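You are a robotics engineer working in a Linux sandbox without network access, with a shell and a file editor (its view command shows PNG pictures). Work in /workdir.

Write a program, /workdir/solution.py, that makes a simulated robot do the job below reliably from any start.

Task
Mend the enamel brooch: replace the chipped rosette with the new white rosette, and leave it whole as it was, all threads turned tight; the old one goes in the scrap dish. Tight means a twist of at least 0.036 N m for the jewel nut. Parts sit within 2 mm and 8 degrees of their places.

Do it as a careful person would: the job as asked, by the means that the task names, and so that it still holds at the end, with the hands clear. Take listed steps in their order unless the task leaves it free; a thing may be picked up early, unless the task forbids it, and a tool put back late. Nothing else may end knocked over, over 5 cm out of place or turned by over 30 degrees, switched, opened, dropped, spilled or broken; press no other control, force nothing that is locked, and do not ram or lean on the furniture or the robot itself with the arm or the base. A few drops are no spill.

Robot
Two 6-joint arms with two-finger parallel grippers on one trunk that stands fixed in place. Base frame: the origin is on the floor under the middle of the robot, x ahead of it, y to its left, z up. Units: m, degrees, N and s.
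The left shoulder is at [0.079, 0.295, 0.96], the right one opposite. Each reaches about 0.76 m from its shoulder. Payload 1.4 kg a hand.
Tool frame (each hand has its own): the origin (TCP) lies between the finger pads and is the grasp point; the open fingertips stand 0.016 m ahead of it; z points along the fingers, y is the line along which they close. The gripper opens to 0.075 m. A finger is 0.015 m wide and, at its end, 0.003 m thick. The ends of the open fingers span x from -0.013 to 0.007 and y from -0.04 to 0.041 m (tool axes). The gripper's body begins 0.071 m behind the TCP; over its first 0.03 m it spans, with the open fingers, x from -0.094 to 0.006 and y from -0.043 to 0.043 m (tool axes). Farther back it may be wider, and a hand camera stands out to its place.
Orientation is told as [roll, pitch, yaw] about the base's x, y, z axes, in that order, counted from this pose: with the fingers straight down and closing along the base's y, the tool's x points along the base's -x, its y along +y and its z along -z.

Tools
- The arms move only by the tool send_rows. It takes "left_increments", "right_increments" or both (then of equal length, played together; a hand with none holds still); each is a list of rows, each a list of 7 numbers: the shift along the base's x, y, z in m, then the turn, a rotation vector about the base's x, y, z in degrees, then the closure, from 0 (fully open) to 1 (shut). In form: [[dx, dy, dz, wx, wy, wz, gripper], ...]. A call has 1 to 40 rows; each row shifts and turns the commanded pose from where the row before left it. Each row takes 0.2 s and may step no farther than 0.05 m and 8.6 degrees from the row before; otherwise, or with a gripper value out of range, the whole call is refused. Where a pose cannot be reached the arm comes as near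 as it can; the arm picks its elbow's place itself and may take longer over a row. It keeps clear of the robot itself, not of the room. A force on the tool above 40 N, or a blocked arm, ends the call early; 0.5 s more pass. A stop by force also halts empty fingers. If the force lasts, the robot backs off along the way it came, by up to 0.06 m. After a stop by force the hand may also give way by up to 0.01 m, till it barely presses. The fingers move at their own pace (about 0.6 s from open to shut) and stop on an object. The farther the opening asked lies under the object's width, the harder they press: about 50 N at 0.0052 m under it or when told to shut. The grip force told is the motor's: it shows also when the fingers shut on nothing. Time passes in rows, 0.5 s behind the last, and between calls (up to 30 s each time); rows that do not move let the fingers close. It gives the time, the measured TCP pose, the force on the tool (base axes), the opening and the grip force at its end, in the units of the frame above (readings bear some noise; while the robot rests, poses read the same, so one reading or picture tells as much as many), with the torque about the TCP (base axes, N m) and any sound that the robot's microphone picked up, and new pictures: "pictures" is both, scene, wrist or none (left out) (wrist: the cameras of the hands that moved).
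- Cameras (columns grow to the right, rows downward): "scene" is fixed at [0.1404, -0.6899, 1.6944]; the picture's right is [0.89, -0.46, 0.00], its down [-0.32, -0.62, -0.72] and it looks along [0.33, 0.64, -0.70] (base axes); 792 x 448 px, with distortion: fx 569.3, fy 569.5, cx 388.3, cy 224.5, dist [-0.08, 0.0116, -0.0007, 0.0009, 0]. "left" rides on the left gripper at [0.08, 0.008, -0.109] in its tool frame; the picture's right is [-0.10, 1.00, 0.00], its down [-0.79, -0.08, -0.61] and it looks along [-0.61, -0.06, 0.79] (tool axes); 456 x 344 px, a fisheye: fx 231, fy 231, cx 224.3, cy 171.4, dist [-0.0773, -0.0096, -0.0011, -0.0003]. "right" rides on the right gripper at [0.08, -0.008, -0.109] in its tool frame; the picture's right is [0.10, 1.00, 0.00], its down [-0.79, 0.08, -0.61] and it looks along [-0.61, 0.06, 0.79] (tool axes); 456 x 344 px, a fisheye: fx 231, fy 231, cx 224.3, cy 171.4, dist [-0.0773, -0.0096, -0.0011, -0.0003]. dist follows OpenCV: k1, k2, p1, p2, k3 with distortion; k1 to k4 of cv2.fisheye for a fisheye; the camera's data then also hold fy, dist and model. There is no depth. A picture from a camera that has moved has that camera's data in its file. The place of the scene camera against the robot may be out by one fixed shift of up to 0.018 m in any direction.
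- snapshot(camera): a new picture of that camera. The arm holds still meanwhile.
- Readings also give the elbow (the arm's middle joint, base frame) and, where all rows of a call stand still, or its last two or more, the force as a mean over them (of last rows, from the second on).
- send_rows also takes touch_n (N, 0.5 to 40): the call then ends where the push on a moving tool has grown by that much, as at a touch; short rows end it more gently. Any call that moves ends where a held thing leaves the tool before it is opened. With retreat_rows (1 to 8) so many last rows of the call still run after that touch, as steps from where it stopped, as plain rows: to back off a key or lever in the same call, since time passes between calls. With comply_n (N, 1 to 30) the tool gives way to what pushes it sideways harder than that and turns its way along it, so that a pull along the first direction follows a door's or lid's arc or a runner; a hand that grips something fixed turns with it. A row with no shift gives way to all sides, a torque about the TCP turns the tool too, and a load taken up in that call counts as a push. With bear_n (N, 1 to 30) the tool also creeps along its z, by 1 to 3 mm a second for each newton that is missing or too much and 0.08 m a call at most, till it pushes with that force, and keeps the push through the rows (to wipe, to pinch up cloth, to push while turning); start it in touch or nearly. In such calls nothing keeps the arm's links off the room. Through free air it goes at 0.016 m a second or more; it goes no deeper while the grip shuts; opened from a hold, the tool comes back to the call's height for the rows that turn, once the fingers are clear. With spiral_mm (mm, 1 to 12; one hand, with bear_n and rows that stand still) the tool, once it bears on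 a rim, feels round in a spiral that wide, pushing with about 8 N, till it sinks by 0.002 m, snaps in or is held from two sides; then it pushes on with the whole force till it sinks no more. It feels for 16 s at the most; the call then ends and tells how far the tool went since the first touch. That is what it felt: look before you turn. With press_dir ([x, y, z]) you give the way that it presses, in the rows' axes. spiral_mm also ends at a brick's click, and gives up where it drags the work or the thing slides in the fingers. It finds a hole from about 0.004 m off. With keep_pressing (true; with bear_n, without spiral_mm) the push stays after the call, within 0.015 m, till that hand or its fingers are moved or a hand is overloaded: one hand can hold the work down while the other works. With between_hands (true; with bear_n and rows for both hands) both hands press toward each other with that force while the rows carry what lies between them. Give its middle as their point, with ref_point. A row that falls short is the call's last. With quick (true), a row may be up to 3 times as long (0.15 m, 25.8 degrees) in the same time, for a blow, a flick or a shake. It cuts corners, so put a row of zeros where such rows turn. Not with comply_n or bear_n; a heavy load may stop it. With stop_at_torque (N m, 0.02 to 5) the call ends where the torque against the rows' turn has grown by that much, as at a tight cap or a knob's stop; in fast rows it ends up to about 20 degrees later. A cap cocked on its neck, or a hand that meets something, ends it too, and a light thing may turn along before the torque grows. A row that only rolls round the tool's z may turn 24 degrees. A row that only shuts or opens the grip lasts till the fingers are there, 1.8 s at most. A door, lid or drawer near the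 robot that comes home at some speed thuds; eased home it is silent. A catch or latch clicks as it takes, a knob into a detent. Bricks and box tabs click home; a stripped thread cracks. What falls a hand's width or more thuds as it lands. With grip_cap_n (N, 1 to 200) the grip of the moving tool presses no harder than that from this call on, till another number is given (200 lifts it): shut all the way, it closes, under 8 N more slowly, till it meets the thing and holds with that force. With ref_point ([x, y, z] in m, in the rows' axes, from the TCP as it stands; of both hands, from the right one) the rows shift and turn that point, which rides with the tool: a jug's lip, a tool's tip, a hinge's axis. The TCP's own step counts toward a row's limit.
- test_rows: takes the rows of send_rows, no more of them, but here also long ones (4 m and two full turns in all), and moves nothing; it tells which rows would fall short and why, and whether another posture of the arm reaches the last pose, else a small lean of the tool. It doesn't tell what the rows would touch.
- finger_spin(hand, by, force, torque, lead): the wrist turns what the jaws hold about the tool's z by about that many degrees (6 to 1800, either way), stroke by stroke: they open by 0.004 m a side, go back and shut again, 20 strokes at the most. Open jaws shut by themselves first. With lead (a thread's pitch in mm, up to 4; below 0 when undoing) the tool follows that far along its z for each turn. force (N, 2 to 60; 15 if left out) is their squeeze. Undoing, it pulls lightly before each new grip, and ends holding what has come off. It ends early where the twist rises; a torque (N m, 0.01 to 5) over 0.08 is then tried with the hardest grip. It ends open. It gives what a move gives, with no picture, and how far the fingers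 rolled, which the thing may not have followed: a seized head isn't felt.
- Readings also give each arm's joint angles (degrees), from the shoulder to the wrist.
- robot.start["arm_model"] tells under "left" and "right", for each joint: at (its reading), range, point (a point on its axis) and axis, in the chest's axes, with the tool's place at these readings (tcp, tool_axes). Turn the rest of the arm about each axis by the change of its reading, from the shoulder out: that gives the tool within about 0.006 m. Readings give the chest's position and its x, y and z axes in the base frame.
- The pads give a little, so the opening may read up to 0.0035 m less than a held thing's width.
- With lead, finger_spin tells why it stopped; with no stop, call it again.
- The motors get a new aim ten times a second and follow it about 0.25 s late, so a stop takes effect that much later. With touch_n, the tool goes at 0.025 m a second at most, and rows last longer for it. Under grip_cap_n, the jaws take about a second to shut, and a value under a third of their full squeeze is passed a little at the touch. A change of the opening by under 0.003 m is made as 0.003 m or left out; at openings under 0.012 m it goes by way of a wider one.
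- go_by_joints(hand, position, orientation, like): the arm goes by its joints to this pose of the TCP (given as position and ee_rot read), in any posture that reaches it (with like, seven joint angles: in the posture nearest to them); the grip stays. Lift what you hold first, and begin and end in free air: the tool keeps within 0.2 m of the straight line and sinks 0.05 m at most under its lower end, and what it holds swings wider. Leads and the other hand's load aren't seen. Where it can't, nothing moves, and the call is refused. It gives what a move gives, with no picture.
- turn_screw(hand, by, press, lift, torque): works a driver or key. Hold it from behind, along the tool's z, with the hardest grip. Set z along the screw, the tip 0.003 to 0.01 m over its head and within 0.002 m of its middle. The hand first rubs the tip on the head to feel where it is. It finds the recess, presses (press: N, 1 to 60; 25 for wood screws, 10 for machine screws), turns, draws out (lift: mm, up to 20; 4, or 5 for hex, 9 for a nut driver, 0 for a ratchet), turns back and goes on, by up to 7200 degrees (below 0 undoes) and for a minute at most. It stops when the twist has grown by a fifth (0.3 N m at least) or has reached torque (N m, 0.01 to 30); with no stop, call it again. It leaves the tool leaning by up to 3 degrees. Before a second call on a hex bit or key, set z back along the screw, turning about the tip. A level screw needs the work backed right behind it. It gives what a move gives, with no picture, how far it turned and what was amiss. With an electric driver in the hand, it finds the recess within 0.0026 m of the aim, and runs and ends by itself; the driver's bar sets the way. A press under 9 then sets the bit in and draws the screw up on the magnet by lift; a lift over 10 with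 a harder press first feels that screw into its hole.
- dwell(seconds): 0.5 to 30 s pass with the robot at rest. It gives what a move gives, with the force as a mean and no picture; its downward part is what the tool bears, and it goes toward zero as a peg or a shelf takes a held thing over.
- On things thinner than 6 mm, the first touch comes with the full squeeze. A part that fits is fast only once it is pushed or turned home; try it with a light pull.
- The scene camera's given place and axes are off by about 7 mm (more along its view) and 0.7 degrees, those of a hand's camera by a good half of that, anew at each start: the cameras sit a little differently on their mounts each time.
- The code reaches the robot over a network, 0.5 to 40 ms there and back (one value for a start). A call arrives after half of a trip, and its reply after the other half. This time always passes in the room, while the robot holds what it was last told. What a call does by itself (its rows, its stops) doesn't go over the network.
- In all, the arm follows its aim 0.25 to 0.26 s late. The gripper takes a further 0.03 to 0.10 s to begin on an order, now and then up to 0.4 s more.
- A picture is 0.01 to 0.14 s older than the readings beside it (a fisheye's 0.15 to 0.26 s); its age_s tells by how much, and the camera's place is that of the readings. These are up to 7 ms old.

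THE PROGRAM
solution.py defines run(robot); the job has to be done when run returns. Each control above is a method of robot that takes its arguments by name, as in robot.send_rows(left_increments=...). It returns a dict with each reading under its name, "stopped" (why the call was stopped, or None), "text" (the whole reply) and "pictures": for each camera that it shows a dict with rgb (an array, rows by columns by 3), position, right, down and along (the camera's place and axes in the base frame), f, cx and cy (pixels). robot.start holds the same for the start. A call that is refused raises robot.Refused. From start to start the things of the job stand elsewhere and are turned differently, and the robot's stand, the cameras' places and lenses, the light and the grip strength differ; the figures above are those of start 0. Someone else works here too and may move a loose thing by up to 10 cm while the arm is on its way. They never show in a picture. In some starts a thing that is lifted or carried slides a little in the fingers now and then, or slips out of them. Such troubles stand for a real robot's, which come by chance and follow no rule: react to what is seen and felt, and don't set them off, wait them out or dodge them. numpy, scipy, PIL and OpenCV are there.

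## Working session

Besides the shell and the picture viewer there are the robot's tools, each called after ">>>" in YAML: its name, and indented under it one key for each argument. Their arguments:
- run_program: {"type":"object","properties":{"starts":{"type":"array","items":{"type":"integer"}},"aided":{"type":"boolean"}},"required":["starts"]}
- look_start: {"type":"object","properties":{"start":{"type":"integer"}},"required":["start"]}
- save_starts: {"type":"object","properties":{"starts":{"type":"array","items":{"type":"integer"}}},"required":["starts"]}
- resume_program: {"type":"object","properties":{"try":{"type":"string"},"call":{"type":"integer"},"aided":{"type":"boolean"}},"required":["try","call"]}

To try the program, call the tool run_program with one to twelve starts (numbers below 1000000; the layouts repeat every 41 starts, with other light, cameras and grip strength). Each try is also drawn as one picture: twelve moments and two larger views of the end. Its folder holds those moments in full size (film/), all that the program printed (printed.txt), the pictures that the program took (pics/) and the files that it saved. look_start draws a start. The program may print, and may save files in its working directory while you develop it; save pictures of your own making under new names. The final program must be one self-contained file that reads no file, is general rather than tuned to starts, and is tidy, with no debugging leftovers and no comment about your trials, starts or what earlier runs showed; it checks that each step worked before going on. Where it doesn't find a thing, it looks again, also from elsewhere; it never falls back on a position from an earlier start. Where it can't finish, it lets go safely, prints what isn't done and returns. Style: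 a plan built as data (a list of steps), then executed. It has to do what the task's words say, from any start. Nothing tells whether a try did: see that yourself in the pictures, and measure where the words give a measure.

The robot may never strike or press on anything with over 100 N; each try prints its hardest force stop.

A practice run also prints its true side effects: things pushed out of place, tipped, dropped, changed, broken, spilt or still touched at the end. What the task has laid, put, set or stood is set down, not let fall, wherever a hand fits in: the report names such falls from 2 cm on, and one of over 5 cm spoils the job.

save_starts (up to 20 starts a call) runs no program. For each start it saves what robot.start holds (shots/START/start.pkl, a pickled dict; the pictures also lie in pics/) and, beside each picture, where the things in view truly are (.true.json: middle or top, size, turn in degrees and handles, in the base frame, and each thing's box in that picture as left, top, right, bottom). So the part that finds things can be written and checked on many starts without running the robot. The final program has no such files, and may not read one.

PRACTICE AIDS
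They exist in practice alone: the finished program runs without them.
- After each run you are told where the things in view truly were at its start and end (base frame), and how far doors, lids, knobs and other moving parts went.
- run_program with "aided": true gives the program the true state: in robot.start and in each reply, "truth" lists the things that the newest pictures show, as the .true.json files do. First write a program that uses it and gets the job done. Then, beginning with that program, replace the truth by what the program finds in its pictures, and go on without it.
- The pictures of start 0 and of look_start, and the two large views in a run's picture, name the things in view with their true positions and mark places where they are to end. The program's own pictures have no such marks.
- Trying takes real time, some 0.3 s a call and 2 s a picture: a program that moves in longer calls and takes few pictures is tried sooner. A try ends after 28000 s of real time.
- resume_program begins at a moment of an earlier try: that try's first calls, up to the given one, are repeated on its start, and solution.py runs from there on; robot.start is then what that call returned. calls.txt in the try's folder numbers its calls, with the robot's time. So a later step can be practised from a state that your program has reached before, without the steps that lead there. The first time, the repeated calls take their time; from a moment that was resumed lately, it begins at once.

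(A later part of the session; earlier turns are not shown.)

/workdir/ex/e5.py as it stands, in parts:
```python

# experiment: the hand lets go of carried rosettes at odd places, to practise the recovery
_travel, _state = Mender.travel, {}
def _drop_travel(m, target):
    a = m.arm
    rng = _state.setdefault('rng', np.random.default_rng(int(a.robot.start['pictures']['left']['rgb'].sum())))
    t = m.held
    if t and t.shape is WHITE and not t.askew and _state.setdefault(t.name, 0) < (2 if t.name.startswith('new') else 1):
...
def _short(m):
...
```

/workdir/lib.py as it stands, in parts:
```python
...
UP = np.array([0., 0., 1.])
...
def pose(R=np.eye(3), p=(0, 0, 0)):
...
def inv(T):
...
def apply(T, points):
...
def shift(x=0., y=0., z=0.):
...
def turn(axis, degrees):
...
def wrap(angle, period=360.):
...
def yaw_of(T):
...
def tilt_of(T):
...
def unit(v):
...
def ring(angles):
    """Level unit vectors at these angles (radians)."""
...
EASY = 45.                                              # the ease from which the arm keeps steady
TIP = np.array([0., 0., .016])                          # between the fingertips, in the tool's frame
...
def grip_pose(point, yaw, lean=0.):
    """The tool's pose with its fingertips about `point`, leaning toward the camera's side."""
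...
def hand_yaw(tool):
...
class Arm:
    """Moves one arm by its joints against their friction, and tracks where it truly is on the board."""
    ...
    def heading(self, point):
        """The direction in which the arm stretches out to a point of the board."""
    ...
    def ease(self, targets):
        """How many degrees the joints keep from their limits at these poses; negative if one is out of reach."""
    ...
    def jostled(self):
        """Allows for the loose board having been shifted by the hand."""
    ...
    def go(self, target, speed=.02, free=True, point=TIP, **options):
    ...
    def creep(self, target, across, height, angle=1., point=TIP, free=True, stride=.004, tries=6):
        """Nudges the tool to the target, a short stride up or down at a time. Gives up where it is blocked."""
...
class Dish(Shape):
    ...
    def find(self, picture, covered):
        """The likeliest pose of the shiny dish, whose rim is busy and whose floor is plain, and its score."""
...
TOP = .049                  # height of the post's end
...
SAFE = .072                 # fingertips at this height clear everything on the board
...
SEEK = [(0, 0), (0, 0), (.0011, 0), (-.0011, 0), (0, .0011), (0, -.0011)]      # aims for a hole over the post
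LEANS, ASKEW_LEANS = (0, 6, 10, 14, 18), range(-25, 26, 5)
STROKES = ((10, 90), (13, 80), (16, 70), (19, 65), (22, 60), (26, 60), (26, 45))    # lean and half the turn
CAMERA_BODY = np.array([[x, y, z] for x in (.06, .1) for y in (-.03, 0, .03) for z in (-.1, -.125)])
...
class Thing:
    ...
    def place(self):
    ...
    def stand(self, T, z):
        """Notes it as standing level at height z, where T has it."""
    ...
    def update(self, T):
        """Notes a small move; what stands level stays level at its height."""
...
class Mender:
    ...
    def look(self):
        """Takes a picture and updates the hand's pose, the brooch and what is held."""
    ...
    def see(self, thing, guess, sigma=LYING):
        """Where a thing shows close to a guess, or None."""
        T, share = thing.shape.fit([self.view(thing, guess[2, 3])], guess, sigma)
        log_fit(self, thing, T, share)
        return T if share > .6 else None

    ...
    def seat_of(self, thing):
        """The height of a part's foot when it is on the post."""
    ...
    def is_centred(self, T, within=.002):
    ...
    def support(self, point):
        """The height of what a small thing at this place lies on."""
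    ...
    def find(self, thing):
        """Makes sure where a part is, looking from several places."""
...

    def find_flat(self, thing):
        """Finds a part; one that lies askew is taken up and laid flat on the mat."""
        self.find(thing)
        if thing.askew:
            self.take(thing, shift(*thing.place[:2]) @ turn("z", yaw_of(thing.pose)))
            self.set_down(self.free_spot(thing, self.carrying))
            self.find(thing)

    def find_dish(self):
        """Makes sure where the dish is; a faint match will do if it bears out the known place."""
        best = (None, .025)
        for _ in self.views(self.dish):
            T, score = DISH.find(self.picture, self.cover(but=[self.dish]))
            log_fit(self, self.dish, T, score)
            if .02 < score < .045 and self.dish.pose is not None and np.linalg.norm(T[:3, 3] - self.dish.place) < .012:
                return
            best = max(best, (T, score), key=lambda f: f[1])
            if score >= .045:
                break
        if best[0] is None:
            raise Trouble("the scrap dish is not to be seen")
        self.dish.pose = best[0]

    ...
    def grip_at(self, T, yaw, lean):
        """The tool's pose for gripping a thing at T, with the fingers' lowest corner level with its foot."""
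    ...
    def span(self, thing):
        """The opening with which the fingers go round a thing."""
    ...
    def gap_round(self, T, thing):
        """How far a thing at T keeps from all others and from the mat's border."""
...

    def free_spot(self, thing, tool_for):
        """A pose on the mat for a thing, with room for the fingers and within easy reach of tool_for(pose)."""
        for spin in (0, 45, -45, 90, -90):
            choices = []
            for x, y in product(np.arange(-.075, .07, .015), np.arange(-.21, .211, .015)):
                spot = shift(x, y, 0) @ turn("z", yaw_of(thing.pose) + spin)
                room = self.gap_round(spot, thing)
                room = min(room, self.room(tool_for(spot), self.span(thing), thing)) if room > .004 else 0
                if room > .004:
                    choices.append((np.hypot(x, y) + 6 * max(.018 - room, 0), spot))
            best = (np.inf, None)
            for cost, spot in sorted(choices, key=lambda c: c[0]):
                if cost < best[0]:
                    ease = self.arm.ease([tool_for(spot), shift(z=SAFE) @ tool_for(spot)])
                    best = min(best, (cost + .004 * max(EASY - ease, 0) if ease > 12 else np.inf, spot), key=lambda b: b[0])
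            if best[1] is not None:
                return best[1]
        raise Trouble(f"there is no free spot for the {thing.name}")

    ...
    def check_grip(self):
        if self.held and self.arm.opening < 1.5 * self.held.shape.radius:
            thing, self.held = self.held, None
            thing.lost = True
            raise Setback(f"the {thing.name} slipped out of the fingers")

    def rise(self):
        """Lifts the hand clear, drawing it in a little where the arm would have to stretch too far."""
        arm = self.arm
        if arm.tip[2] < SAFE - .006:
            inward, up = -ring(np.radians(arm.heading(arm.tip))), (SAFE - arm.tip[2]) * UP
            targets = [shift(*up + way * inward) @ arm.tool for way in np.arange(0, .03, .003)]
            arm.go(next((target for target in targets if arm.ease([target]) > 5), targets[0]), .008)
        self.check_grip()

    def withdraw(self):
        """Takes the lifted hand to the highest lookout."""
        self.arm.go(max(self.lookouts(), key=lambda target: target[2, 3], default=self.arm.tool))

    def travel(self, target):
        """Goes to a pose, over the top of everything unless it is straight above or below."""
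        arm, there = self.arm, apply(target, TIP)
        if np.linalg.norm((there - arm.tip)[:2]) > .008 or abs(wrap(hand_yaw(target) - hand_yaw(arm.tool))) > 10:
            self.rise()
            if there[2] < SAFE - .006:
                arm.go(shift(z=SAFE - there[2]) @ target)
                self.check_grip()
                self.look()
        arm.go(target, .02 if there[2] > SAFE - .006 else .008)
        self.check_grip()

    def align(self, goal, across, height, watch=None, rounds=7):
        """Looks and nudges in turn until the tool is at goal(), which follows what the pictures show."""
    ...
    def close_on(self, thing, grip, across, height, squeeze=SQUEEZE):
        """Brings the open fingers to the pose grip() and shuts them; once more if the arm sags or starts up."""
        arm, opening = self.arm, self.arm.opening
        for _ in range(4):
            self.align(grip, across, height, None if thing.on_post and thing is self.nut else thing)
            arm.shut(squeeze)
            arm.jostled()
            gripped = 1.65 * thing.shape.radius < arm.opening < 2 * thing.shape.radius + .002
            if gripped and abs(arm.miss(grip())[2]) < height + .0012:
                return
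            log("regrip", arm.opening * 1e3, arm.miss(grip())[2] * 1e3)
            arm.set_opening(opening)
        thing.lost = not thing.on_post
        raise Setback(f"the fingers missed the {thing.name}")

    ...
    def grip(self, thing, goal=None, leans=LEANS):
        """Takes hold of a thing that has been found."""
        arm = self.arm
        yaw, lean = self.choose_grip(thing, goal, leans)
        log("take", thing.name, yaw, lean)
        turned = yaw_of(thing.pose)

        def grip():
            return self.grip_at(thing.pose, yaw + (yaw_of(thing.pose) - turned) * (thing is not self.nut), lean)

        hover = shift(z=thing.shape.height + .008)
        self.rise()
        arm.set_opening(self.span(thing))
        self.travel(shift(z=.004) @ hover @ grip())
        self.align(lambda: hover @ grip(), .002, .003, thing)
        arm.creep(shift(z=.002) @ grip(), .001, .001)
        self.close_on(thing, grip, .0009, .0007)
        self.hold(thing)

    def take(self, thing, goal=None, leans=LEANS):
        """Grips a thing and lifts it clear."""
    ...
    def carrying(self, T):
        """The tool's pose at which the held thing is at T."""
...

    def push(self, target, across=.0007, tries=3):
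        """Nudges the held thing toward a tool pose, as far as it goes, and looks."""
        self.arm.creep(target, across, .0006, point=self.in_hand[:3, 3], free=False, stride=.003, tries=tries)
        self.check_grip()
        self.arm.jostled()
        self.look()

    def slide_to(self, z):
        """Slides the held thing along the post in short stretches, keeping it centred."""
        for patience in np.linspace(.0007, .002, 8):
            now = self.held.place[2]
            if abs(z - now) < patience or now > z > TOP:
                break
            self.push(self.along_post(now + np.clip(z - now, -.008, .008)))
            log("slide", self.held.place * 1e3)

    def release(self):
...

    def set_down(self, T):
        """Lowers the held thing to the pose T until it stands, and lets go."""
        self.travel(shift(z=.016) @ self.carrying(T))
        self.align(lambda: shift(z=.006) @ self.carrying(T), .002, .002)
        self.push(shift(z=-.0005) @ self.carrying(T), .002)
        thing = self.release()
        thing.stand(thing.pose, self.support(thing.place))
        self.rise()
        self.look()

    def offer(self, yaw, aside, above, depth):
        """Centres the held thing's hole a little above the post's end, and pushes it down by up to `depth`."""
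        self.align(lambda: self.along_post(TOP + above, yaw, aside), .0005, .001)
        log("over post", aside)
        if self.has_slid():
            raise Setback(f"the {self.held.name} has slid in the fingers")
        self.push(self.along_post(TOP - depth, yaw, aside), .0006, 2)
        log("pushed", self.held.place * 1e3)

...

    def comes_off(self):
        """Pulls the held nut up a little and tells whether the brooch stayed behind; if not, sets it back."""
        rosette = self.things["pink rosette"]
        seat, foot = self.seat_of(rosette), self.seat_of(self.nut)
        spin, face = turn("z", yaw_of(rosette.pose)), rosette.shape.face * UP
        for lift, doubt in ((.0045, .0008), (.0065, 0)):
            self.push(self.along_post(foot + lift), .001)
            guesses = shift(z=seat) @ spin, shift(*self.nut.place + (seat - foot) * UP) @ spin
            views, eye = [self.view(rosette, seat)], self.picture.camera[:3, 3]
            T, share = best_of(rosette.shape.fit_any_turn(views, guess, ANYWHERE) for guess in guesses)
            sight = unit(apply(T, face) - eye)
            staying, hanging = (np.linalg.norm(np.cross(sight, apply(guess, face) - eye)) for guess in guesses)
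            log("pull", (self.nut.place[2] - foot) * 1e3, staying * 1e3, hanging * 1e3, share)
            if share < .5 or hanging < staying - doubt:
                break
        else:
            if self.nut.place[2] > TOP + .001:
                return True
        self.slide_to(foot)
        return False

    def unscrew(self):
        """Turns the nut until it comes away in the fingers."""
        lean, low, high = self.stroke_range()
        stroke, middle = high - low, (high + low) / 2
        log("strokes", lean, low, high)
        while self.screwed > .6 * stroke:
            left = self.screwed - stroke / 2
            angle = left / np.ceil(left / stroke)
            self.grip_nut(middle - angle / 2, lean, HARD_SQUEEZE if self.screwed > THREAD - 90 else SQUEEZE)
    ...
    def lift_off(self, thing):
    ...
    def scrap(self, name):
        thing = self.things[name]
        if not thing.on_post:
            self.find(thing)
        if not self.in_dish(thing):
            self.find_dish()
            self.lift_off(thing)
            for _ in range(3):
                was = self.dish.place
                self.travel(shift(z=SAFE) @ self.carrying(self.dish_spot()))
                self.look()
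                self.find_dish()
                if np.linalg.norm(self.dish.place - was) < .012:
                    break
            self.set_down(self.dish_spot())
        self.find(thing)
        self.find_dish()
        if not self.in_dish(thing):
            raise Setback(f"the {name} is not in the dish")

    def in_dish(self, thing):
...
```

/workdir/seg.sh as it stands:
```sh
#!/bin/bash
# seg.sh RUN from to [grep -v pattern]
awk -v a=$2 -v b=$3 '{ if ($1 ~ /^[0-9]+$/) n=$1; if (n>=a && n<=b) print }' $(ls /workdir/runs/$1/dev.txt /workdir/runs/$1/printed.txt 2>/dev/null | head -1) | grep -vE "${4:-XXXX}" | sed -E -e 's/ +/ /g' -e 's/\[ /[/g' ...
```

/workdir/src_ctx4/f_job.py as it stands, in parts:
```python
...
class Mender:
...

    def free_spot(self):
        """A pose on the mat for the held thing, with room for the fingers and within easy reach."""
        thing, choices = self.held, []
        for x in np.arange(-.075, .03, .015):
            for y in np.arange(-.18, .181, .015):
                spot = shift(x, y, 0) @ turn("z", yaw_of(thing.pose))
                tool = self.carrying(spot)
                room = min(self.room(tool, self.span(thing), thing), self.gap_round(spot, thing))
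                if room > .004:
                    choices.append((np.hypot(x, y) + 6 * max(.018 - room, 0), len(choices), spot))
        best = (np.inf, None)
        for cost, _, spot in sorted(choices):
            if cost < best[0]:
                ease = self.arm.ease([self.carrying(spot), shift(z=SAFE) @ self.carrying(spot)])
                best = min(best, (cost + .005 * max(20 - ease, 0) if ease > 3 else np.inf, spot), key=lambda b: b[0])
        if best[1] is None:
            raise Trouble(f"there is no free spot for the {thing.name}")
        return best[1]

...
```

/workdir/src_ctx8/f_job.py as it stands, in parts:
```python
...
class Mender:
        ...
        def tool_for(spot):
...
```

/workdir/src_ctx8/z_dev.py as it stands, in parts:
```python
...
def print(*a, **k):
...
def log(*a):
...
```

```bash
cd /workdir && ./seg.sh 036_start128 514 563 "fit back|fit chip" 200; cat > t26.py <<'E'
import pickle,sys,numpy as np,lib
from lib import *
lib.log=lambda *a:None
np.set_printoptions(precision=1,suppress=True,linewidth=200)
class R: Refused=Exception
def load(run):
    L=pickle.load(open(f'runs/{run}/log.pkl','rb')); S=pickle.load(open(f'runs/{run}/states.pkl','rb')); N=pickle.load(open(f'runs/{run}/notes.pkl','rb'))
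    r=R(); r.start=L[0][2]; s=S[max(S)]; m=Mender(r); m.__dict__.update(s['m']); m.arm=Arm(r,s['arm']['side']); m.arm.__dict__.update(s['arm'])
    for k,t in s['things'].items(): m.things[k].__dict__.update(t)
    return m,L,N
if __name__=='__main__':
  for run,name,p,tilt in (('036_start125','new rosette',(-.0095,-.032,.019),40),('036_start113','chipped rosette',(.046,-.022,.0126),25),('036_start106','new rosette',(.0036,-.036,.017),33)):
    m,L,N=load(run); t=m.things[name]
    T=[k['things'][name] for n,a,k in N if a[0]=='look'][-1]
    d=unit(np.array([p[0],p[1],0])) if run.endswith('113') else np.array([0,-1.,0])
    if run.endswith('113'): d=np.array([1.,0,0])
    T=pose(Rotation.from_rotvec(np.cross(UP,d)*np.radians(tilt)).as_matrix(),p)@turn('z',10)
    print(run,m.arm.side,'heading',round(m.arm.heading(T[:3,3])), m.arm.limits.T)
    for yaw in wrap(yaw_of(T)+22.5-90+np.arange(0,360,45)):
        print(round(yaw),[ (round(m.arm.ease([m.grip_at(T,yaw,l)])),round(m.arm.ease([shift(z=.04)@m.grip_at(T,yaw,l)])),round(m.arm.ease([m.grip_at(shift(*p[:2]),yaw,l)]))) for l in (-40,-25,-10,10,25,40)])
E
python3 t26.py
```

```text
514 fit dish [22. -156. 0.] yaw 6.0 tilt 0.0 share 0.022 
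514 take chipped rosette -40.61 25 
516 look True 0.99 tip [-20.46 -30.4 65.06] tilt 37.4 yaw -48.0 open 74.5 jump [-1.63 -0.83 0.35] 
518 look True 1.00 tip [-19.94 -30.17 36.47] tilt 37.5 yaw -48.1 open 74.5 jump [-0.5 -0.26 0.29] 
518 miss [0.7 -0.3 0.62 0.41 -1.91 0.61] 
520 look True 0.99 tip [-19.49 -30.74 36.8 ] tilt 38.2 yaw -46.9 open 74.5 jump [-0.09 -0.12 -0.16] 
520 miss [0.12 0.36 0.42 0.27 -0.2 -0.17] 
531 look True 0.99 tip [-19.6 -29.74 26.38] tilt 38.6 yaw -47.0 open 74.3 jump [-0.07 -0.61 0.06] 
531 miss [0.44 -0.88 -3.1 -0.23 -0.63 -0.04] 
537 look True 0.99 tip [-19.76 -28.93 25.71] tilt 37.9 yaw -46.2 open 74.3 jump [0.05 0.73 0.01] 
537 miss [0.25 -1.38 -1.97 0.08 -0.64 -1.11] 
542 look True 1.00 tip [-19.57 -29.24 25.8 ] tilt 38.2 yaw -46.7 open 74.3 jump [-0.14 0.49 -0.45] 
542 miss [0.07 -1.2 -2.22 -0.32 -0.47 -0.62] 
547 look True 0.99 tip [-19.54 -29.2 25.86] tilt 38.3 yaw -46.7 open 74.3 jump [-0.03 0.51 -0.24] 
547 miss [-0.01 -1.18 -2.2 -0.59 -0.49 -0.74] 
552 look True 1.00 tip [-19.3 -29.38 25.95] tilt 38.3 yaw -47.1 open 74.3 jump [0.1 -0.32 -0.27] 
552 miss [-0.12 -1.1 -2.45 -0.61 -0.86 -0.48] 
557 look True 1.00 tip [-19.37 -29.31 25.89] tilt 38.3 yaw -46.9 open 74.3 jump [-0.09 -0.04 -0.4 ] 
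557 miss [-0.02 -1.19 -2.41 -0.61 -0.59 -0.9 ] 
562 look True 0.99 tip [-19.27 -29.26 25.65] tilt 38.0 yaw -47.0 open 74.3 jump [0.04 0.35 -0.14] 
562 miss [-0.21 -1.2 -2.14 -0.64 -0.97 -0.83] 
Setback: the hand does not get to its place
036_start125 left heading -41 [[-143.  -83.   18.  -85.    6. -114.]
 [ 168.  113.  170.   85.  174.  114.]]
-58 [(-1, -1, -1), (-1, -1, -1), (-1, -1, -1), (-1, -1, 58), (20, -1, 82), (59, 56, 101)]
-12 [(-1, -1, -1), (-1, -1, -1), (-1, -1, -1), (-1, -1, 58), (-1, -1, 80), (52, 50, 98)]
32 [(-1, -1, -1), (-1, -1, 23), (-1, -1, 43), (-1, -1, 58), (-1, -1, 65), (-1, -1, 68)]
78 [(-1, -1, 61), (-1, -1, 45), (-1, -1, 24), (-1, -1, -1), (-1, -1, -1), (-1, -1, -1)]
122 [(-1, -1, -1), (-1, -1, -1), (-1, -1, -1), (-1, -1, -1), (-1, -1, -1), (-1, -1, -1)]
168 [(-1, -1, -1), (-1, -1, -1), (-1, -1, -1), (-1, -1, -1), (-1, -1, -1), (-1, -1, -1)]
-148 [(-1, -1, 66), (-1, -1, 67), (-1, -1, 66), (-1, -1, 40), (-1, -1, 2), (-1, -1, -1)]
-102 [(-1, -1, -1), (-1, -1, -1), (-1, -1, 33), (-1, -1, 58), (-1, -1, 70), (26, -1, 79)]
036_start113 right heading 22 [[-143.  -83.   18.  -85.    6. -114.]
 [ 168.  113.  170.   85.  174.  114.]]
-58 [(-1, -1, -1), (-1, -1, -1), (-1, -1, -1), (-1, -1, 1), (-1, -1, 18), (-1, -1, 20)]
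-12 [(-1, -1, -1), (-1, -1, -1), (-1, -1, -1), (-1, -1, 4), (-1, -1, 49), (12, -1, 71)]
32 [(-1, -1, -1), (-1, -1, -1), (-1, -1, -1), (-1, -1, 5), (-1, -1, 55), (32, 26, 79)]
78 [(-1, -1, -1), (-1, -1, -1), (-1, -1, -1), (-1, -1, 3), (-1, -1, 39), (-1, -1, 56)]
122 [(-1, -1, 10), (-1, -1, 19), (-1, -1, 19), (-1, -1, -1), (-1, -1, -1), (-1, -1, -1)]
168 [(-1, -1, -1), (-1, -1, -1), (-1, -1, -1), (-1, -1, -1), (-1, -1, -1), (-1, -1, -1)]
-148 [(-1, -1, -1), (-1, -1, -1), (-1, -1, -1), (-1, -1, -1), (-1, -1, -1), (-1, -1, -1)]
-102 [(-1, -1, -1), (-1, -1, -1), (-1, -1, -1), (-1, -1, -1), (-1, -1, -1), (-1, -1, -1)]
036_start106 left heading -22 [[-143.  -83.   18.  -85.    6. -114.]
 [ 168.  113.  170.   85.  174.  114.]]
-58 [(-1, -1, -1), (-1, -1, -1), (-1, -1, -1), (-1, -1, -1), (-1, -1, 47), (43, 39, 69)]
-12 [(-1, -1, -1), (-1, -1, -1), (-1, -1, -1), (-1, -1, -1), (-1, -1, 53), (54, 51, 78)]
32 [(-1, -1, -1), (-1, -1, -1), (-1, -1, -1), (-1, -1, -1), (-1, -1, 37), (-1, -1, 55)]
78 [(-1, -1, -1), (-1, -1, 9), (-1, -1, 10), (-1, -1, -1), (-1, -1, -1), (-1, -1, -1)]
122 [(-1, -1, -1), (-1, -1, -1), (-1, -1, -1), (-1, -1, -1), (-1, -1, -1), (-1, -1, -1)]
168 [(-1, -1, -1), (-1, -1, -1), (-1, -1, -1), (-1, -1, -1), (-1, -1, -1), (-1, -1, -1)]
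-148 [(-1, -1, 8), (-1, -1, 5), (-1, -1, -1), (-1, -1, -1), (-1, -1, -1), (-1, -1, -1)]
-102 [(-1, -1, -1), (-1, -1, -1), (-1, -1, -1), (-1, -1, -1), (-1, -1, 8), (-1, -1, 11)]
```

```bash
cd /workdir && grep -B7 "place is out" runs/036_start125/dev.txt | cut -c1-170; grep -B4 "place is out" runs/036_start128/dev.txt | cut -c1-170; grep -B9 -A4 "board is not where" runs/036_start130/dev.txt | cut -c1-170; for s in 127 130 126 132 106; do echo "== $s";  grep "EXP\|tilt [1-9][0-9]\.[0-9] share\|take \(new\|chip\)\|Setb" runs/036_start$s/dev.txt | cut -c1-110 | awk '!(/fit/ && n++%6)' ; done
```

```text
368 slide [ 1.69  0.17 50.41] 
      jewel [43 44  6] y150 t0 | yellow [-76 -57   3] y-88 t0 | pink [-76  32   3] y-90 t0 | chipped [ 1  0 53] y-90 t1 | new [-40  95  11] y-80 t0 | back [-11   0  32] y
373 look True 1.00 tip [-0.01  0.5  53.88] tilt 0.1 yaw -22.0 open 54.0 jump [ 0.35 -0.03 -0.43] 
373      fit chipped rosette [ 0.07  0.16 52.67] yaw 0.3 tilt 0.9 share 0.759 in hand [-0.21 -0.29  1.21] 
373      fit back [ 0.75 -0.   26.98] yaw -0.5 tilt 0.1 share 0.978 
373 slide [ 0.03  0.17 52.68] 
      jewel [43 44  6] y150 t0 | yellow [-76 -57   3] y-88 t0 | pink [-76  32   3] y-90 t0 | chipped [ 0  0 56] y-90 t0 | new [-40  95  11] y-80 t0 | back [-11   0  32] y
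Setback: the place is out of the arm's reach
      jewel [44 43  6] y-16 t0 | yellow [ 58 -29   3] y-86 t0 | pink [-75 -73   3] y-87 t0 | chipped [-20 -30  24] y-47 t55 | new [-40  95  11] y-80 t0 | back [-11   0  3
401      fit chipped rosette [-20.03 -28.11  21.73] yaw -17.1 tilt 55.0 share 0.750 
401      fit dish [  20. -164.    0.] yaw 0.0 tilt 0.0 share 0.022 
401 take chipped rosette -39.63 25 
Setback: the place is out of the arm's reach
384 look True 0.95 tip [  16.55 -155.61   20.6 ] tilt 25.1 yaw 49.0 open 53.5 jump [ 0.16 -0.09  0.24] 
384      fit chipped rosette [  17.22 -154.8    17.42] yaw -18.7 tilt 1.1 share 0.843 in hand [0.39 0.02 3.33] 
384      fit back [-0.02 -0.94 26.97] yaw 2.0 tilt 0.3 share 0.900 
384      miss [ 4.83 -1.17 -7.44  0.07 -1.02 -0.2 ] 
389 look True 0.91 tip [  20.73 -156.96   12.65] tilt 25.2 yaw 48.9 open 53.5 jump [0.26 0.06 0.07] 
389      fit chipped rosette [  21.51 -156.14    9.47] yaw -19.2 tilt 0.6 share 0.863 in hand [ 0.32 -0.03  3.36] 
389      fit back [ 0.53 -1.49 26.99] yaw 1.1 tilt 0.3 share 0.886 
389      miss [ 0.55  0.16  0.52  0.31 -0.56  0.16] 
395 look False 0.51 tip [  20.47 -155.37    7.48] tilt 25.3 yaw 49.2 open 53.5 jump  
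Setback: the board is not where it was
395 RECOVER 
      jewel [ 59 -60   6] y7 t0 | yellow [-74 -45   3] y-88 t0 | pink [ -74 -105    3] y-88 t0 | chipped [  20 -157    8] y-108 t1 | new [-40  95  11] y-80 t0 | back [-11
401 look True 1.00 tip [56.22 42.48 70.6 ] tilt 25.1 yaw 49.5 open 53.5 jump [ 2.38 -1.17 -0.22] 
401      fit chipped rosette [56.98 43.11 67.42] yaw -18.7 tilt 0.9 share 0.686 in hand [ 0.48 -0.12  3.3 ] 
== 127
283 take chipped rosette -15.57 0 
324 EXP drop chipped rosette [22.91 -6.16] 
Setback: test drop
339 take chipped rosette 16.77 0 
410 take new rosette -13.04 0 
441 EXP drop new rosette [ 1.71 -8.98] 
Setback: test drop
450      fit new rosette [137.63  30.69 -14.54] yaw -136.9 tilt 45.5 share 0.809 
460 take new rosette -63.14 25 
469      fit new rosette [  1.74 -27.82  21.04] yaw 4.4 tilt 44.9 share 0.893 
503 take new rosette -17.7 0 
536 EXP drop new rosette [-48.33   7.27] 
Setback: test drop
545 take new rosette -9.95 -15 
550      fit new rosette [-49.63   9.62  13.09] yaw 12.1 tilt 28.4 share 0.896 
581 take new rosette -11.58 0 
== 130
293 take chipped rosette 23.96 0 
346 EXP drop chipped rosette [16.45 34.57] 
Setback: test drop
355      fit chipped rosette [11.36 31.3  20.14] yaw -130.2 tilt 37.2 share 0.833 
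359 take chipped rosette 71.51 25 
379      fit chipped rosette [12.95 32.87 16.15] yaw 3.8 tilt 37.4 share 0.722 
Setback: the board is not where it was
417 take chipped rosette 49.33 10 
461 take new rosette 33.24 0 
489 EXP drop new rosette [41.88  2.42] 
Setback: test drop
502 take new rosette 32.73 25 
510      fit new rosette [37.13  6.51 15.05] yaw 8.9 tilt 31.7 share 0.929 
546 take new rosette 31.35 10 
574 EXP drop new rosette [-5.22 -7.1 ] 
Setback: test drop
583 take new rosette -10.91 0 
626 take new rosette -10.12 0 
== 126
288 take chipped rosette -22.12 0 
352 EXP drop chipped rosette [18.13 45.64] 
Setback: test drop
357      fit chipped rosette [17.78 43.33 14.63] yaw 0.7 tilt 28.0 share 0.968 
361 take chipped rosette 68.18 15 
378      fit chipped rosette [18.06 43.56 14.38] yaw 0.6 tilt 28.2 share 0.836 
405 take new rosette -12.46 0 
433 EXP drop new rosette [-47.67  82.69] 
Setback: test drop
441 take new rosette -103.19 5 
460      fit new rosette [-49.61  80.91   6.67] yaw 9.4 tilt 13.5 share 0.903 
489 take new rosette -58.07 6 
518 EXP drop new rosette [  5.76 -28.27] 
Setback: test drop
527 take new rosette -61.49 20 
536      fit new rosette [  8.85 -38.54  15.27] yaw 5.4 tilt 31.1 share 0.982 
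564 take new rosette -17.34 6 
== 132
273 take chipped rosette -19.57 6 
313 EXP drop chipped rosette [-25.74  30.78] 
Setback: test drop
328      fit chipped rosette [-30.55  31.54  22.33] yaw -3.0 tilt 45.9 share 0.855 
332 take chipped rosette 64.71 25 
351      fit chipped rosette [-30.36  31.91  19.94] yaw -3.0 tilt 45.7 share 0.741 
375 take new rosette -12.64 6 
401 EXP drop new rosette [  9.71 -32.61] 
Setback: test drop
== 106
423 take chipped rosette -20.35 18 
489 EXP drop chipped rosette [-3.08 14.99] 
Setback: test drop
494      fit chipped rosette [-5.41 41.   16.92] yaw -163.2 tilt 30.8 share 0.894 
498 take chipped rosette 84.18 15 
531      fit chipped rosette [-3.8  41.98 13.48] yaw 16.1 tilt 30.6 share 0.833 
552      fit chipped rosette [  15.37 -153.64   64.32] yaw -93.1 tilt 19.0 share 0.528 in hand [-0.13  0.03  2
572 take new rosette -12.47 18 
608 EXP drop new rosette [ 10.56 -41.48] 
Setback: test drop
613      fit new rosette [  5.36 -36.58  14.29] yaw -81.5 tilt 33.4 share 1.000 
```

```bash
cd /workdir && python3 - <<'E'
import glob,re
for f in sorted(glob.glob('runs/03[3-6]_start*/dev.txt')):
    L=[l for l in open(f) if not l.startswith('      ')]; out=[]; back=None; nut=None
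    for i,l in enumerate(L):
        num=lambda s:[float(x) for x in re.findall(r'-?\d+\.?\d*',s[s.index('['):s.index(']')])]
        if 'fit back' in l: back=num(l)
        if 'fit jewel' in l: nut=l
        if 'TURN' in l: sc=l.split('screwed ')[1].split()[0]; last=None
        if ' pull ' in l: out.append('| %s pull %s'%(sc,l.split()[2])); pulled=True
        if ' slide ' in l and out and 'jewel' in L[i-2]+L[i-1] and not any(' slide ' in x for x in L[i+1:i+5]):
            p=num(l); out.append('BACK d=%.1f z=%.1f sh=%s'%(((p[0]-back[0])**2+(p[1]-back[1])**2)**.5,p[2],nut.split('share ')[1][:4]))
    print(f[5:17],' '.join(out))
E
```

```text
033_start106 | -45 pull 3.31 | -45 pull 6.91
033_start113 | -65 pull 2.06 | -65 pull 4.75 | 110 pull 2.93 BACK d=0.4 z=47.1 sh=0.41
033_start120 | -60 pull 4.4 BACK d=1.2 z=47.3 sh=0.58 | -140 pull 4.77 | -140 pull 6.21 | 110 pull 4.62 BACK d=0.9 z=47.6 sh=1.00
033_start123 | -60 pull 2.41 BACK d=0.6 z=47.3 sh=1.00 | -140 pull 4.63 | -140 pull 4.99 | 110 pull 3.73 BACK d=0.8 z=47.4 sh=1.00
033_start125 | -89 pull 4.67 | -89 pull 7.1 | 127 pull 3.86 BACK d=0.8 z=47.5 sh=1.00
033_start126 | -89 pull 4.22 | -89 pull 4.18 | 132 pull 5.26 BACK d=0.6 z=47.5 sh=1.00
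033_start127 | -89 pull 4.61 | -89 pull 6.48
033_start128 | -89 pull 5.45 | -89 pull 6.32 | 127 pull 5.44 BACK d=0.6 z=47.4 sh=1.00
033_start133 | -60 pull 3.51 | -60 pull 6.06 BACK d=0.7 z=47.2 sh=0.33 | -140 pull 4.31 | -140 pull 5.52 | 110 pull 5.59 BACK d=0.8 z=48.6 sh=0.38
033_start135 | -70 pull 5.73 BACK d=1.6 z=47.7 sh=1.00 | -164 pull 6.67 BACK d=0.9 z=47.5 sh=0.86 | -257 pull 2.94 | -257 pull 7.04 | 110 pull 4.5 BACK d=0.6 z=47.6 sh=1.00
033_start136 | -60 pull 4.97 | -60 pull 6.47 | 110 pull 4.66 BACK d=0.7 z=47.9 sh=0.57
033_start140 | -70 pull 4.0 | -70 pull 6.68 | 110 pull 4.88 BACK d=1.1 z=47.7 sh=0.92
034_start128 
035_start125 | -89 pull 4.98 | -89 pull 3.49
035_start127 | -89 pull 5.44 | -89 pull 7.55
035_start128 | -89 pull 5.7 | -89 pull 8.0
035_start130 | -89 pull 4.85 | -89 pull 8.34
035_start131 | -89 pull 4.36 | -89 pull 6.95
035_start132 | -89 pull 1.98 | -89 pull 7.75
035_start134 | -89 pull 5.29 | -89 pull 5.09
035_start137 | -89 pull 4.27 | -89 pull 7.08
036_start106 | -45 pull 2.79 | -45 pull 5.79
036_start113 | -65 pull 4.59 | -65 pull 6.33
036_start123 | -60 pull 2.82 BACK d=0.9 z=47.8 sh=0.42
036_start125 | -89 pull 1.8 | -89 pull 6.25 BACK d=0.2 z=47.2 sh=1.00 | -209 pull 5.46 | -209 pull 4.6
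036_start126 | -89 pull 4.49 | -89 pull 5.97
036_start127 | -89 pull 4.92 | -89 pull 7.33
036_start128 | -89 pull 4.59 | -89 pull 6.38
036_start130 | -89 pull 4.78 | -89 pull 7.15
036_start132 | -89 pull 3.74 | -89 pull 7.47
036_start137 | -89 pull 4.42 | -89 pull 6.41
```

```bash
cd /workdir && python3 - <<'E'
def sub(s,a,b,n=1):
    assert s.count(a)==n,(a,s.count(a))
    return s.replace(a,b)
def between(s,a,b,new):
    i=s.index(a); j=s.index(b,i); return s[:i]+new+s[j:]
s=open('src/f_job.py').read()
s=sub(s,"range(-25, 26, 5)\n","range(-15, 66, 5)\n")
s=sub(s,"        return T if share > .6 else None","        return T if share > (.45 if thing.askew else .6) else None")
s=between(s,"    def find_flat(self, thing):","    def find_dish(",'''    def find_flat(self, thing):
        """Finds a part; one that lies askew is taken up and laid flat on the mat."""
        self.find(thing)
        if thing.askew:
            self.take(thing)
            self.lay_down()
            self.find(thing)

''')
s=sub(s,'''    def free_spot(self, thing, tool_for):
        """A pose on the mat for a thing, with room for the fingers and within easy reach of tool_for(pose)."""
        for spin in (0, 45, -45, 90, -90):
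''','''    def free_spot(self):
        """A pose on the mat for the held thing, with room for the fingers and within easy reach.

        A thing that sits very slanted in the fingers is tipped, so that the hand need not lean too far.
        """
        thing, R = self.held, pose(self.in_hand[:3, :3])
        lean = np.degrees(np.arcsin(-R[0, 2]))
        tip = lean - np.clip(lean, -3, 24)
        tipped = shift(z=thing.shape.radius * abs(np.sin(np.radians(tip)))) @ inv(R) @ turn("y", tip) @ R
        for spin in (0, 45, -45, 90, -90, 135, -135):
''')
s=sub(s,'''                spot = shift(x, y, 0) @ turn("z", yaw_of(thing.pose) + spin)
                room = self.gap_round(spot, thing)
                room = min(room, self.room(tool_for(spot), self.span(thing), thing)) if room > .004 else 0
''','''                spot = shift(x, y, 0) @ turn("z", yaw_of(thing.pose) + spin) @ tipped
                room = self.gap_round(spot, thing)
                room = min(room, self.room(self.carrying(spot), self.span(thing), thing)) if room > .004 else 0
''')
s=sub(s,'''                    ease = self.arm.ease([tool_for(spot), shift(z=SAFE) @ tool_for(spot)])
                    best = min(best, (cost + .004 * max(EASY - ease, 0) if ease > 12 else np.inf, spot), key=lambda b: b[0])
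''','''                    ease = self.arm.ease([self.carrying(spot), shift(z=SAFE) @ self.carrying(spot)])
                    cost += .004 * max(EASY - ease, 0) if ease > 12 else np.inf
                    best = min(best, (cost, spot), key=lambda b: b[0])
''')
s=between(s,"    def rise(self):","    def withdraw(",'''    def above(self, tool):
        """This pose lifted clear of all things, and drawn in a little where the arm would stretch too far."""
        tip = apply(tool, TIP)
        inward, up = -ring(np.radians(self.arm.heading(tip))), (SAFE - tip[2]) * UP
        targets = [shift(*up + way * inward) @ tool for way in np.arange(0, .03, .003)]
        return next((target for target in targets if self.arm.ease([target]) > 5), targets[0])

    def rise(self):
        if self.arm.tip[2] < SAFE - .006:
            self.arm.go(self.above(self.arm.tool), .008)
        self.check_grip()

''')
s=sub(s,"                arm.go(shift(z=SAFE - there[2]) @ target)\n","                arm.go(self.above(target))\n")
s=sub(s,"        thing.lost = not thing.on_post\n","        thing.lost = True\n")
s=sub(s,"        self.close_on(thing, grip, .0009, .0007)\n","        self.close_on(thing, grip, *((.0015, .0018) if thing.askew else (.0009, .0007)))\n")
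s=between(s,"    def set_down(self, T):","    def offer(",'''    def set_down(self, T):
        """Lowers the held thing to the pose T until it stands, and lets go."""
        arm = self.arm
        self.travel(shift(z=.016) @ self.carrying(T))
        self.align(lambda: shift(z=.006) @ self.carrying(T), .002, .002)
        self.press(shift(z=-.0005) @ self.carrying(T), .002)
        self.held.stand(arm.tool @ self.in_hand, self.support(T[:3, 3]))
        self.held.lost = tilt_of(T) > 8
        self.release()
        self.rise()
        self.look()

    def lay_down(self):
        self.set_down(self.free_spot())

''')
s=between(s,"    def push(self, target","    def slide_to(",'''    def press(self, target, across, tries=3):
        """Nudges the held thing toward a tool pose, as far as it goes."""
        self.arm.creep(target, across, .0006, point=self.in_hand[:3, 3], free=False, stride=.003, tries=tries)
        self.check_grip()
        self.arm.jostled()

    def push(self, target, across=.0007, tries=3):
        self.press(target, across, tries)
        self.look()

''')
s=sub(s,"            self.set_down(self.free_spot(thing, self.carrying))\n","            self.lay_down()\n",2)
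s=sub(s,'''    def comes_off(self):
        """Pulls the held nut up a little and tells whether the brooch stayed behind; if not, sets it back."""
''','''    def pulls_free(self):
        """Pulls the held nut up a little and tells whether the brooch stayed behind."""
''')
s=sub(s,'''            if share < .5 or hanging < staying - doubt:
                break
        else:
            if self.nut.place[2] > TOP + .001:
                return True
        self.slide_to(foot)
        return False
''','''            if share < .5 or hanging < staying - doubt:
                return False
        return self.nut.place[2] > TOP + .001

    def comes_off(self):
        """Tells whether the held nut is free of the thread. If not, it is back at its height on the post."""
        foot = self.seat_of(self.nut)
        for _ in range(3):
            if self.pulls_free():
                return True
            self.slide_to(foot)
            T = self.see(self.nut, shift(*self.back.place[:2], foot))
            if T is not None and self.is_centred(T):
                break
        return False
''')
s=sub(s,'''        if not self.in_dish(thing):
            self.find_dish()
            self.lift_off(thing)
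''','''        if not self.in_dish(thing):
            if thing.askew:
                self.find_flat(thing)
            self.find_dish()
            self.lift_off(thing)
''')
open('src/f_job.py','w').write(s)
E
./build.sh ex/e5.py; python3 - <<'E'
import numpy as np
from lib import *
m=Mender(None); t=m.things['new rosette']
for lean in (40,-15,10):
    T=shift(.01,.02,.02)@turn('x',30)@turn('z',20)
    tool=m.grip_at(T,70,lean); ih=inv(tool)@T; R=pose(ih[:3,:3])
    l=np.degrees(np.arcsin(-R[0,2])); tip=l-np.clip(l,-3,24)
    tipped=inv(R)@turn('y',tip)@R
    tl=turn('z',30)@tipped@inv(ih); print(lean,l,tip,180-tilt_of(tl),(turn('z',-hand_yaw(tl))@tl)[:3,2],grip_pose([0,0,0],0,10)[:3,2])
E
```

```text
40 39.99999999999999 15.999999999999993 24.0 [ 4.06736643e-01 -1.08515810e-16 -9.13545458e-01] [ 0.17364818  0.         -0.98480775]
-15 -14.999999999999998 -11.999999999999998 3.000000000001137 [-5.23359562e-02  1.50795305e-17 -9.98629535e-01] [ 0.17364818  0.         -0.98480775]
10 9.999999999999993 0.0 10.000000000000142 [ 1.73648178e-01  2.43292909e-17 -9.84807753e-01] [ 0.17364818  0.         -0.98480775]
```

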